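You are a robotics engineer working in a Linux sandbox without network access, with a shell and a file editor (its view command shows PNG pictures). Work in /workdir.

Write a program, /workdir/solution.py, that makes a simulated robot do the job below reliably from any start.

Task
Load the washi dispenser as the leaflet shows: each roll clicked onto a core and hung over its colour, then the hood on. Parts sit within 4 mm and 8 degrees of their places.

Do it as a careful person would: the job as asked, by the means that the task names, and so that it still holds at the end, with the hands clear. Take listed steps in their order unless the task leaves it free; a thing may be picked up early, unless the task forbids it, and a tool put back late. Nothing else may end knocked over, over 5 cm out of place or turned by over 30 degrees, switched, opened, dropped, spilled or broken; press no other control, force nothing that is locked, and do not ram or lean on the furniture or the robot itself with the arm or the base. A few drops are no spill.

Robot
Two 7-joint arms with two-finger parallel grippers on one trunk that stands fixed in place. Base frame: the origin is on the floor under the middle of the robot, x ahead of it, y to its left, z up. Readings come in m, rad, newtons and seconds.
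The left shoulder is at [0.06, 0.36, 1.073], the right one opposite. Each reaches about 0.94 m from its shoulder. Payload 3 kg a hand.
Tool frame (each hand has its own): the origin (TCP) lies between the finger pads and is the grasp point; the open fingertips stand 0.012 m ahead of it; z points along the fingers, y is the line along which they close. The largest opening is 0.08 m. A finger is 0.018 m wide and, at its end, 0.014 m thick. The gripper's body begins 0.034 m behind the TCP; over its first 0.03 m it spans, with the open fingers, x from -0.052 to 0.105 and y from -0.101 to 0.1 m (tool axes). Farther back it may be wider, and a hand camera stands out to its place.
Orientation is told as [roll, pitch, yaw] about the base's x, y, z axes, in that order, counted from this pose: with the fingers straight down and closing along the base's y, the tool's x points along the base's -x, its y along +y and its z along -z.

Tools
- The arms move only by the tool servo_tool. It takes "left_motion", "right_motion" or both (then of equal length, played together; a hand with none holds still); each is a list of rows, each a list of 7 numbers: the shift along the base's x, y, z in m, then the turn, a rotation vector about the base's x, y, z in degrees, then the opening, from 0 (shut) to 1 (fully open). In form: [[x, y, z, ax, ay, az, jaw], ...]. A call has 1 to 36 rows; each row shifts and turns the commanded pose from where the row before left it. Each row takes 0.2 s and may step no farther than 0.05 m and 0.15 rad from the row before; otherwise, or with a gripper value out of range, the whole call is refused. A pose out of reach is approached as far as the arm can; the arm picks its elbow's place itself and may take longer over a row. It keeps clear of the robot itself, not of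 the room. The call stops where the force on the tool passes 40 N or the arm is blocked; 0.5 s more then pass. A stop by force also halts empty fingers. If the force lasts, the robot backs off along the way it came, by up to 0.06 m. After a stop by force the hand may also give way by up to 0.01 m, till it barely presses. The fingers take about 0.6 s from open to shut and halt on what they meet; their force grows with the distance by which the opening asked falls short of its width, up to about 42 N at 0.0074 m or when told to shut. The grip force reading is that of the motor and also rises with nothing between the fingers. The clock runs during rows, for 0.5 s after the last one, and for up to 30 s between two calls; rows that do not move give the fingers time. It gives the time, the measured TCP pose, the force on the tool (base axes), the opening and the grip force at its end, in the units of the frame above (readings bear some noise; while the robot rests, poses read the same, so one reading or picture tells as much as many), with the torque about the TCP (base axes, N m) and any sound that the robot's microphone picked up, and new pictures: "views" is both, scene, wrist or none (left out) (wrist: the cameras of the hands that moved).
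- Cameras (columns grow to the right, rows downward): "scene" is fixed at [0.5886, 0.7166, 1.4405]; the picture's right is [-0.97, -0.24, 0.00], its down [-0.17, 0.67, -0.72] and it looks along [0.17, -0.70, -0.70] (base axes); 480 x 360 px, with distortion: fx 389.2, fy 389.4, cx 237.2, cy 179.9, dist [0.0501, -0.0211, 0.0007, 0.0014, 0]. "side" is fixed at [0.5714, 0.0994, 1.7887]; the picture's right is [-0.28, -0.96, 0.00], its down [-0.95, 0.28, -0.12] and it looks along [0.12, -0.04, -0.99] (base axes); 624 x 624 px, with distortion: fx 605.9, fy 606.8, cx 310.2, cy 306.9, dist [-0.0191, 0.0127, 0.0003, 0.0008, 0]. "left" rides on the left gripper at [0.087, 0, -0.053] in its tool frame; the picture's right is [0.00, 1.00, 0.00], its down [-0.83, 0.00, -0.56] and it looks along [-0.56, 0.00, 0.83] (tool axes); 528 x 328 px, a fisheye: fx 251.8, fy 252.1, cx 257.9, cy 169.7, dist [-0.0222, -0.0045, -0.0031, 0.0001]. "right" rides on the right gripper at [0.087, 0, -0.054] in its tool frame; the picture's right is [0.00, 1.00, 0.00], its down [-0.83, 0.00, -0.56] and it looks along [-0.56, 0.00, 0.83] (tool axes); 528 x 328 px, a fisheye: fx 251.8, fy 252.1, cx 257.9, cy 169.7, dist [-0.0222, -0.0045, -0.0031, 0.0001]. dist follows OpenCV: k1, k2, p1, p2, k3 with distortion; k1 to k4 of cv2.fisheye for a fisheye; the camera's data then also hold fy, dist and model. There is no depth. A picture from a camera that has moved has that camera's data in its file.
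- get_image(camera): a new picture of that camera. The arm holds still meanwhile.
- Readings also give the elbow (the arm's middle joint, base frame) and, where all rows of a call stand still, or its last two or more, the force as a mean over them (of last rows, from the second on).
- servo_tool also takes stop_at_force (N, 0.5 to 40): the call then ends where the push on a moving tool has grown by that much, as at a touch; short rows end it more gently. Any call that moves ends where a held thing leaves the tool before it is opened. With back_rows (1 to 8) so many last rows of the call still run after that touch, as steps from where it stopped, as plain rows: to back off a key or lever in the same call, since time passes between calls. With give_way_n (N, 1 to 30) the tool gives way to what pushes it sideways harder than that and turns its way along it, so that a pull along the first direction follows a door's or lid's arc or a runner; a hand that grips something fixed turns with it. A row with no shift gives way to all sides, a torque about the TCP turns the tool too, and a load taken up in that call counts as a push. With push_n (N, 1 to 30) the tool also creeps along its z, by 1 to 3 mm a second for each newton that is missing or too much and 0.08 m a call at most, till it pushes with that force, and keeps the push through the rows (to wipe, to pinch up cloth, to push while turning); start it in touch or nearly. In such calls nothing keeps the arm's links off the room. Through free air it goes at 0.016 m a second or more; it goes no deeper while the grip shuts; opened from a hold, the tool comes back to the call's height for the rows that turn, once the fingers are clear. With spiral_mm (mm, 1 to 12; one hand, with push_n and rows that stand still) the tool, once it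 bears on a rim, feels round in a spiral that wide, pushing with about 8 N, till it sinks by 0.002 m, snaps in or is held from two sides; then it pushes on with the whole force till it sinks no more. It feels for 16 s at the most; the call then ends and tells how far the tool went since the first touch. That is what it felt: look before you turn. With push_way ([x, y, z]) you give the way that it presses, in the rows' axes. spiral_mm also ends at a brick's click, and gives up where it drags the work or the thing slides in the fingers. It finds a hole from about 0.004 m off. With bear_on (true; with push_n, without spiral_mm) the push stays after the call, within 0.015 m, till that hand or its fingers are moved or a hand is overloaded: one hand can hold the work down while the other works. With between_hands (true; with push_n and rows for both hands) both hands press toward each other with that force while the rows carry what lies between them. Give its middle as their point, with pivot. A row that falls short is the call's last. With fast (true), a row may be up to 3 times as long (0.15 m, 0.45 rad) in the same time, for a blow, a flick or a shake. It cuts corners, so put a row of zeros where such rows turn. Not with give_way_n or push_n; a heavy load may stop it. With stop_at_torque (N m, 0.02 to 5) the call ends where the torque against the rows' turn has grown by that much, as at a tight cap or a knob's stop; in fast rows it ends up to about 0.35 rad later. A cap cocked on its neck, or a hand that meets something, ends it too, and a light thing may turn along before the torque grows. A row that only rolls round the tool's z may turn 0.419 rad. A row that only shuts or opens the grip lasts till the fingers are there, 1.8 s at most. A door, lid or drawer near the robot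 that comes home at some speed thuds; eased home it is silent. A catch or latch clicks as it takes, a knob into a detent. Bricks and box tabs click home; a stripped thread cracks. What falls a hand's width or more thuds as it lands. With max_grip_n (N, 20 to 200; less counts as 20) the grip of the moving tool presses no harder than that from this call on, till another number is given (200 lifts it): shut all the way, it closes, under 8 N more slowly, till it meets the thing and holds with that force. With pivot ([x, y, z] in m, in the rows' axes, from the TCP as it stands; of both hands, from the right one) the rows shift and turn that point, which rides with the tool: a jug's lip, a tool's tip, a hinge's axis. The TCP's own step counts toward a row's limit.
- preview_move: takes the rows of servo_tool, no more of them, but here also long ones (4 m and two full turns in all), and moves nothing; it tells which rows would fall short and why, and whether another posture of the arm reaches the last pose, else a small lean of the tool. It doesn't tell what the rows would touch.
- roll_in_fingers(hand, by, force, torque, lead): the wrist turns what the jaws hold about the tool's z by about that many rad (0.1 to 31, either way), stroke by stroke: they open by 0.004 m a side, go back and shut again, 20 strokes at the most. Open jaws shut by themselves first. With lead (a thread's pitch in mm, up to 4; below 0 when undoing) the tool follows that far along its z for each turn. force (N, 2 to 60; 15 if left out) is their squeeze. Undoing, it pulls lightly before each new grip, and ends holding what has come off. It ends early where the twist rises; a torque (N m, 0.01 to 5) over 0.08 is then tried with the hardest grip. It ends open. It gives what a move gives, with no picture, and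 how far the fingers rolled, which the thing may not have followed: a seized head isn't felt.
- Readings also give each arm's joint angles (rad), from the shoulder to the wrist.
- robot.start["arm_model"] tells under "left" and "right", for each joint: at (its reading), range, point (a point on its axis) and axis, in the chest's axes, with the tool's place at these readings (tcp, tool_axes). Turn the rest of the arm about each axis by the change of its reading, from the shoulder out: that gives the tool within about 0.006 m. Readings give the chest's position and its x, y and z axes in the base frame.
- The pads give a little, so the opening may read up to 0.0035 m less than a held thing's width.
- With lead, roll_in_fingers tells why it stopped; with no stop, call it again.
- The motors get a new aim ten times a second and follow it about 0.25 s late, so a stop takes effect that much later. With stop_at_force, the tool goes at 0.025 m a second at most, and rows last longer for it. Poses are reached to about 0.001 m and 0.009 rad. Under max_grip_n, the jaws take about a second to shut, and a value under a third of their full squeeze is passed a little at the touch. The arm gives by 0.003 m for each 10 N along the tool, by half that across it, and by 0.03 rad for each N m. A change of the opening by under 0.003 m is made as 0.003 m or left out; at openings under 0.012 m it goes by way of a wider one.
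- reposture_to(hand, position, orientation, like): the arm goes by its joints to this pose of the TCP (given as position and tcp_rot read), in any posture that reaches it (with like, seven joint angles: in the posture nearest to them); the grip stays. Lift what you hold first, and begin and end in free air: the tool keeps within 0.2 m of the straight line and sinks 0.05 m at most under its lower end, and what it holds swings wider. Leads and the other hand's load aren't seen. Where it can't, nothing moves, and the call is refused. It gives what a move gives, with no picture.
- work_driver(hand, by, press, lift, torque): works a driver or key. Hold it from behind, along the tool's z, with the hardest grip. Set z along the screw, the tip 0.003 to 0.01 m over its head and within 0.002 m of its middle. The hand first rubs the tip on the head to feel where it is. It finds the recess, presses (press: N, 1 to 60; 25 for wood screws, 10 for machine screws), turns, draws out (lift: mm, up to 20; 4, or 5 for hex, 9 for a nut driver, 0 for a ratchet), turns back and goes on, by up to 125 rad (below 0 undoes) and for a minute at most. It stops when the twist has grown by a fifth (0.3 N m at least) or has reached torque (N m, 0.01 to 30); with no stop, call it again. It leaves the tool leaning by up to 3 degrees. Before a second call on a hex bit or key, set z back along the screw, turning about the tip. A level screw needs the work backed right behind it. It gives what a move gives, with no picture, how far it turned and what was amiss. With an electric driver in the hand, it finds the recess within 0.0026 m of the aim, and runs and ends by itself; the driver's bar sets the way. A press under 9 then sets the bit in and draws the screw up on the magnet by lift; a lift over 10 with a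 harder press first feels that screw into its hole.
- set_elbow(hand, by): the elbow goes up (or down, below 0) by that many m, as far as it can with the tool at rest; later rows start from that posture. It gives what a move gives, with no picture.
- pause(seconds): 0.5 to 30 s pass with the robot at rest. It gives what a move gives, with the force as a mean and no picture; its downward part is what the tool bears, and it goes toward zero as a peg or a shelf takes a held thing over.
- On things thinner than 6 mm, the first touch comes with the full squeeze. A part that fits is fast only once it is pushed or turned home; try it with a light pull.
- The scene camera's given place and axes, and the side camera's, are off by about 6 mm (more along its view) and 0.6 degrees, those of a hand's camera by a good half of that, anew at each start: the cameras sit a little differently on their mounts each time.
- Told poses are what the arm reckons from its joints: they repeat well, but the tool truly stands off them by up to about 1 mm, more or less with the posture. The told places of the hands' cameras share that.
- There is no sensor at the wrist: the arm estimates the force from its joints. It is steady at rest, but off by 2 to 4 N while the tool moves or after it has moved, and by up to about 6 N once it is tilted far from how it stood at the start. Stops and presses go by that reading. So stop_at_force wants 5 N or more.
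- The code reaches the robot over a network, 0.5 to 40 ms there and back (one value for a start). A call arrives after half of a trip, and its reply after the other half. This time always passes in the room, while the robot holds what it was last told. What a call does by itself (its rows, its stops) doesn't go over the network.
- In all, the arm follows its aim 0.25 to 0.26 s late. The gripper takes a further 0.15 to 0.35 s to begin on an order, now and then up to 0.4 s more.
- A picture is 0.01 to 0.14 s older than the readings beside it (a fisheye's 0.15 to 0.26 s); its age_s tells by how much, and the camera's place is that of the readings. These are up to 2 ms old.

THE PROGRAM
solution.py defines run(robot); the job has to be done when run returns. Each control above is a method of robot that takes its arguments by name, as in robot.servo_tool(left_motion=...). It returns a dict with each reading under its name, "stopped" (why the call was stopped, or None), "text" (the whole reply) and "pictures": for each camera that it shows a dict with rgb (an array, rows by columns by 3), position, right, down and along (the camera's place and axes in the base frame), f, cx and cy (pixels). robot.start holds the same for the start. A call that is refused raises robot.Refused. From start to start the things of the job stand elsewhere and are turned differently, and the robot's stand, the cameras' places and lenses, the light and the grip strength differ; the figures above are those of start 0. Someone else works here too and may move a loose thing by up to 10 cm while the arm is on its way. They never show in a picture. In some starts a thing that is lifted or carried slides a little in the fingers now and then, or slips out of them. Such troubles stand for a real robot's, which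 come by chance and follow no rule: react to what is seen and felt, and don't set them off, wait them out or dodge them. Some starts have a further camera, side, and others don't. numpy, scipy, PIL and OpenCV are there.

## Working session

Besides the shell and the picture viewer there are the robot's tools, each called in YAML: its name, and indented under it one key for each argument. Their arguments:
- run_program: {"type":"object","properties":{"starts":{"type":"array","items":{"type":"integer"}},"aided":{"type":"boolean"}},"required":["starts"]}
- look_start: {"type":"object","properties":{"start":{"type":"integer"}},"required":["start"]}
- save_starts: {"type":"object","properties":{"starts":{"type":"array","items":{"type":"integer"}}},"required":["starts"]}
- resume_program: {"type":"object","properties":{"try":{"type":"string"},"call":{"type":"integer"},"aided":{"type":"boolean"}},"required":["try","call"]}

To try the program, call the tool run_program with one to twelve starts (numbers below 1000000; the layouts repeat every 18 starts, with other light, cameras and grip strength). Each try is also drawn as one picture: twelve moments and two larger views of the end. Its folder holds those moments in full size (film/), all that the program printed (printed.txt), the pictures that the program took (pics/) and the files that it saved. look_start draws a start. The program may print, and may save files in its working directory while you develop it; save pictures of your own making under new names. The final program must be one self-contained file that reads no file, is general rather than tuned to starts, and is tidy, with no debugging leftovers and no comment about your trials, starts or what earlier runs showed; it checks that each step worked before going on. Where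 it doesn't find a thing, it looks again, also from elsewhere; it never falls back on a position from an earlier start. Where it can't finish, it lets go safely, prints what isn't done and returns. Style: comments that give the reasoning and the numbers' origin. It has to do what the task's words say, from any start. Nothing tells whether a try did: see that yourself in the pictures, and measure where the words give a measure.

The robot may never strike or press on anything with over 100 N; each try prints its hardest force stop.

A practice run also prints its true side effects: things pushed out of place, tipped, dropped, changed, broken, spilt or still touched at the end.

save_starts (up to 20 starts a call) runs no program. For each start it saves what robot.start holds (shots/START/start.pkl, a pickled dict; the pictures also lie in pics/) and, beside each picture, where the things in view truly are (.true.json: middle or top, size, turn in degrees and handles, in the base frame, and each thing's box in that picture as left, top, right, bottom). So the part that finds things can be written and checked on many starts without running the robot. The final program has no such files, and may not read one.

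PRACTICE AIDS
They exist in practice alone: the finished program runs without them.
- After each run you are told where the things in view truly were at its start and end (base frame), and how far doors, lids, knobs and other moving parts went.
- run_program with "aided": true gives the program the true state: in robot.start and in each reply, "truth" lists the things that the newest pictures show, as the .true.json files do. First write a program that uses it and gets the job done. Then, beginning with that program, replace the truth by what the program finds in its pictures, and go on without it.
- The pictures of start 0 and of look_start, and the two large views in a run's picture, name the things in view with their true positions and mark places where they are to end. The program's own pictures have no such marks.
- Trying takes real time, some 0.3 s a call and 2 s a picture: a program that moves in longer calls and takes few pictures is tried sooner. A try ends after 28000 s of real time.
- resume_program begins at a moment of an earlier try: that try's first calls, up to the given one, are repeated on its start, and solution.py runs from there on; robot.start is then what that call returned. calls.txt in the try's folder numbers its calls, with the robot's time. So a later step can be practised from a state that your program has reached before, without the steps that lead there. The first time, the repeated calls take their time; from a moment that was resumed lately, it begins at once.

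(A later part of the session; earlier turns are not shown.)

```bash
cd /workdir && grep -h "play" runs/006_*/printed.txt | grep -o '\["\?.*\]$' | sed 's/.*\] w [0-9.]* //' | sed 's/[0-9]\+\.\?[0-9]*/N/g' | sort | uniq -c | sort -rn | head -20; grep -h -B3 -A6 "snap" runs/006_start2/printed.txt | head -50; grep -h -A3 "left the" runs/006_*/printed.txt | head -20
```

```text
    548 ["left joints allow a turn about the tool's z of: [N, -N]"]
    299 ["right joints allow a turn about the tool's z of: [N, -N]"]
     53 ["left joints allow a turn about the tool's z of: [N, -N]", 'stopped in row N (left hand): the force on the tool changed by as much as was asked; the c']
     21 ["right joints allow a turn about the tool's z of: [N, -N]", 'stopped in row N (right hand): the force on the tool changed by as much as was asked; the ']
     12 ["left joints allow a turn about the tool's z of: [N, -N]", 'heard: snap', 'stopped in row N (left hand): the force on the tool changed by as much as was asked; the c']
      5 ["right joints allow a turn about the tool's z of: [N, -N]", 'heard: snap', 'stopped in row N (right hand): the force on the tool changed by as much as was asked; the ']
      4 ['right hand out of reach, approached as far as the arm can: row N (row N: the arm would mee', "right joints allow a turn about the tool's z of: [N, -N]"]
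      4 ["right joints allow a turn about the tool's z of: [N, -N]", 'heard: snap']
      3 ["right joints allow a turn about the tool's z of: [N, -N]", 'stopped in row N (right hand): the held thing left the tool; the commanded pose is now th']
      2 ["left joints allow a turn about the tool's z of: [N, -N]", 'heard: snap', 'stopped in row N (left hand): the force on the tool passed its limit at N N (the readings']
      1 ["left joints allow a turn about the tool's z of: [N, -N]", 'heard: snap']
   in hand, off by [ 0.2 -0.4  0.8]
     play left 3  aim [0.6797 0.3961 0.8188] err [ 0.2  0.  -0.8] F [-0.9  0.3 -1.2] w 0.0426 ["left joints allow a turn about the tool's z of: [3.665, -3.142]"]
     play left 1 {'stop_at_force': 8} aim [0.6797 0.3961 0.7928] err [ 0.9 -0.1  5. ] F [-1.7  0.1  0.3] w 0.0432 ["left joints allow a turn about the tool's z of: [3.665, -3.142]", 'stopped in row 1 (left hand): the force on the tool changed by as much as was asked; the c']
     play left 1 {'stop_at_force': 28} aim [0.6797 0.3961 0.7798] err [ 0.6 -0.3 15. ] F [-0.9  0.3 -1.3] w 0.0432 ["left joints allow a turn about the tool's z of: [3.665, -3.142]", 'heard: snap', 'stopped in row 1 (left hand): the force on the tool changed by as much as was asked; the c']
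     play left 1  aim [0.6797 0.3961 0.7968] err [ 0.  -0.1 -0.7] F [ 2.2 -1.7 -6. ] w 0.0432 ["left joints allow a turn about the tool's z of: [3.665, -3.142]"]
     play left 1  aim [0.6797 0.3961 0.7968] err [ 0.2  0.  -0.8] F [-1.6 -1.4 -2.7] w 0.0642 ["left joints allow a turn about the tool's z of: [3.665, -3.142]"]
     play left 4  aim [0.6797 0.3961 0.8518] err [-0.5  0.2  0.3] F [-0.6  0.7 -0.4] w 0.0642 ["left joints allow a turn about the tool's z of: [3.665, -3.142]"]
PLAN hang red roll 0.0s none
PLAN stand red roll 1.3s left cost 4.0 (0.680 0.398 0.792 yaw -90 th -45 sl 0) -> (0.540 -0.007 0.773 yaw -90 th 44 sl 10) h 0.831
     play left 5  aim [0.6795 0.3962 0.939 ] err [-1.  -0.5 -0.4] F [-0.8  1.1 -0.5] w 0.0642 ["left joints allow a turn about the tool's z of: [3.665, -2.793]"]
--
   in hand, off by [0.2 0.4 1.4]
     play left 3  aim [0.5896 0.3958 0.8178] err [-0.2 -0.1  0. ] F [-1.4 -0.4 -1.7] w 0.0424 ["left joints allow a turn about the tool's z of: [3.84, -3.316]"]
     play left 1 {'stop_at_force': 8} aim [0.5896 0.3958 0.7918] err [ 0.3 -0.2  5.6] F [-0.5  0.2 -2.1] w 0.0429 ["left joints allow a turn about the tool's z of: [3.84, -3.316]", 'stopped in row 1 (left hand): the force on the tool changed by as much as was asked; the c']
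     play left 1 {'stop_at_force': 28} aim [0.5896 0.3958 0.7788] err [ 1.6 -0.5 14.7] F [-4.5 -2.   3.8] w 0.0426 ["left joints allow a turn about the tool's z of: [3.84, -3.316]", 'heard: snap', 'stopped in row 1 (left hand): the force on the tool changed by as much as was asked; the c']
     play left 1  aim [0.5896 0.3958 0.7958] err [ 0.3  0.  -0.6] F [ 0.1  0.  -0.2] w 0.0426 ["left joints allow a turn about the tool's z of: [3.84, -3.316]"]
     play left 1  aim [0.5896 0.3958 0.7958] err [ 0.3  0.1 -0.6] F [ 0.9  1.1 -0.9] w 0.0637 ["left joints allow a turn about the tool's z of: [3.84, -3.316]"]
     play left 4  aim [0.5896 0.3958 0.8508] err [ 0.3  0.5 -0.4] F [-0.4  0.7 -1.8] w 0.0637 ["left joints allow a turn about the tool's z of: [3.665, -3.316]"]
PLAN hang orange roll 0.0s none
PLAN stand orange roll 1.1s left cost 3.8 (0.590 0.398 0.792 yaw -100 th -45 sl 0) -> (0.540 -0.007 0.773 yaw -90 th 44 sl 10) h 0.841
     play left 19  aim [0.5904 0.3981 0.8471] err [-0.1  0.3 -0.4] F [-1.3 -1.1  0.5] w 0.0637 ["left joints allow a turn about the tool's z of: [1.047, -4.712]"]
--
   in hand, off by [-0.1  0.7  0.9]
     play right 3  aim [0.5899 0.238  0.8204] err [ 0.2  0.1 -0.3] F [-0.2 -0.5  2.1] w 0.0424 ["right joints allow a turn about the tool's z of: [2.967, -3.316]"]
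     play right 1 {'stop_at_force': 8} aim [0.5899 0.238  0.7944] err [0.3 0.6 5.4] F [-0.6 -0.1  1.3] w 0.0426 ["right joints allow a turn about the tool's z of: [2.967, -3.316]", 'stopped in row 1 (right hand): the force on the tool changed by as much as was asked; the ']
     play right 1 {'stop_at_force': 28} aim [0.5899 0.238  0.7814] err [ 0.   0.9 17. ] F [0.  1.2 1.9] w 0.0426 ["right joints allow a turn about the tool's z of: [2.967, -3.316]", 'heard: snap', 'stopped in row 1 (right hand): the force on the tool changed by as much as was asked; the ']
     play right 1  aim [0.5899 0.238  0.7984] err [-0.4  0.1  0.2] F [2.  4.2 2.1] w 0.0426 ["right joints allow a turn about the tool's z of: [2.967, -3.316]"]
     play right 1  aim [0.5899 0.238  0.7984] err [ 0.2 -0.6 -1. ] F [1.1 1.2 0.4] w 0.0637 ["right joints allow a turn about the tool's z of: [2.967, -3.316]"]
     play right 4  aim [0.5899 0.238  0.8534] err [ 0.  -0.8 -0.8] F [ 0.9 -0.1 -1.2] w 0.0637 ["right joints allow a turn about the tool's z of: [2.967, -3.316]"]
PLAN hang yellow roll 0.0s none
PLAN stand yellow roll 1.2s right cost 3.2 (0.588 0.239 0.792 yaw 20 th -45 sl 0) -> (0.540 -0.027 0.773 yaw -90 th 45 sl 0) h 0.821
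     play right 5  aim [0.5899 0.2377 0.939 ] err [-0.3 -0.4 -0.3] F [ 0.  -0.7  0.8] w 0.0637 ["right joints allow a turn about the tool's z of: [2.967, -3.316]"]
--
   in hand, off by [-0.  -0.6  0.2]
     play right 3  aim [0.5866 0.3149 0.8216] err [ 0.3 -0.5 -0.3] F [1.8 1.4 0.5] w 0.0426 ["right joints allow a turn about the tool's z of: [2.269, -4.014]"]
     play right 1 {'stop_at_force': 8} aim [0.5866 0.3149 0.7956] err [0.7 0.  4.7] F [1.9 0.9 2.4] w 0.0429 ["right joints allow a turn about the tool's z of: [2.269, -4.014]", 'stopped in row 1 (right hand): the force on the tool changed by as much as was asked; the ']
     play right 1 {'stop_at_force': 28} aim [0.5866 0.3149 0.7826] err [ 1.   1.1 16.1] F [-4.6 -8.  24.6] w 0.0429 ["right joints allow a turn about the tool's z of: [2.269, -4.014]", 'heard: snap']
     play right 1  aim [0.5866 0.3149 0.7996] err [-0.   0.4 -0.5] F [1.4 1.6 3.7] w 0.0429 ["right joints allow a turn about the tool's z of: [2.269, -4.014]"]
     play right 1  aim [0.5866 0.3149 0.7996] err [-1.   0.1 -0.2] F [ 0.6 -1.3  1.2] w 0.064 ["right joints allow a turn about the tool's z of: [2.269, -4.014]"]
     play right 4  aim [0.5866 0.3149 0.8546] err [-1.1  0.4 -0.2] F [ 0.8 -0.1  2.3] w 0.064 ["right joints allow a turn about the tool's z of: [2.269, -4.014]"]
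PLAN hang green roll 0.0s none
PLAN stand green roll 0.5s right cost 3.1 (0.589 0.316 0.792 yaw 50 th -45 sl 0) -> (0.540 -0.007 0.773 yaw -90 th 44 sl 10) h 0.831
     play right 5  aim [0.5863 0.315  0.939 ] err [-0.3 -0.2 -0.3] F [1.7 0.8 1. ] w 0.064 ["right joints allow a turn about the tool's z of: [1.571, -4.014]"]
--
   in hand, off by [0.3 0.9 0.1]
     play left 3  aim [0.6784 0.3185 0.8208] err [ 0.  -0.4 -0.1] F [-0.5 -0.7 -1. ] w 0.0421 ["left joints allow a turn about the tool's z of: [3.84, -3.316]"]
     play left 1 {'stop_at_force': 8} aim [0.6784 0.3185 0.7948] err [-0.1  0.8  4.8] F [-0.3  0.3  0.4] w 0.0426 ["left joints allow a turn about the tool's z of: [3.84, -3.316]", 'stopped in row 1 (left hand): the force on the tool changed by as much as was asked; the c']
     play left 1 {'stop_at_force': 28} aim [0.6784 0.3185 0.7818] err [ 0.7  0.5 16.4] F [-1.   0.8  3.8] w 0.0426 ["left joints allow a turn about the tool's z of: [3.84, -3.316]", 'heard: snap', 'stopped in row 1 (left hand): the force on the tool changed by as much as was asked; the c']
     play left 1  aim [0.6784 0.3185 0.7988] err [-0.3  0.  -0.4] F [-1.4  0.2  0.6] w 0.0426 ["left joints allow a turn about the tool's z of: [3.84, -3.316]"]
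     play left 1  aim [0.6784 0.3185 0.7988] err [-1.1 -0.7 -0.5] F [-3.1 -0.5 -1. ] w 0.0637 ["left joints allow a turn about the tool's z of: [3.84, -3.316]"]
     play right 16  aim [ 0.66  -0.145  0.812] err [  1.5 -17.9  -0.3] F [-1.2 -0.6  1. ] w 0.0 ["right joints allow a turn about the tool's z of: [3.142, -3.665]", 'stopped in row 13 (right hand): the held thing left the tool; the commanded pose is now th']
view 23 carry_set_down_give_core right [ 0.6615 -0.1629  0.8117] w 0.0
   truth orange washi roll [0.674, -0.352, 0.747] -> [0.664, -0.205, 0.756] -100.0 0
Not done: slipped orange roll
--
     play right 38  aim [ 0.69   -0.0971  0.8211] err [-111.4  323.4   40.1] F [-3.   2.6  1.2] w 0.0 ["right joints allow a turn about the tool's z of: [2.269, -5.061]", 'stopped in row 14 (right hand): the held thing left the tool; the commanded pose is now th']
view 37 carry_set_down_stand right [0.5786 0.2263 0.8612] w 0.0
   truth green washi roll [0.54, 0.346, 0.79] -> [0.592, 0.307, 0.763] 132.0 161
Not done: slipped green roll
--
     play right 32  aim [0.54   0.2941 0.8471] err [ 1.149e+02 -3.431e+02 -3.000e-01] F [ 0.1 -1.   0.2] w 0.0 ["right joints allow a turn about the tool's z of: [3.665, -3.142]", 'stopped in row 14 (right hand): the held thing left the tool; the commanded pose is now th']
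view 21 carry_press_give_core right [ 0.6549 -0.049   0.8468] w 0.0
   truth orange washi roll [0.695, -0.168, 0.756] -> [0.669, -0.09, 0.756] 69.0 0
Not done: slipped orange roll
```

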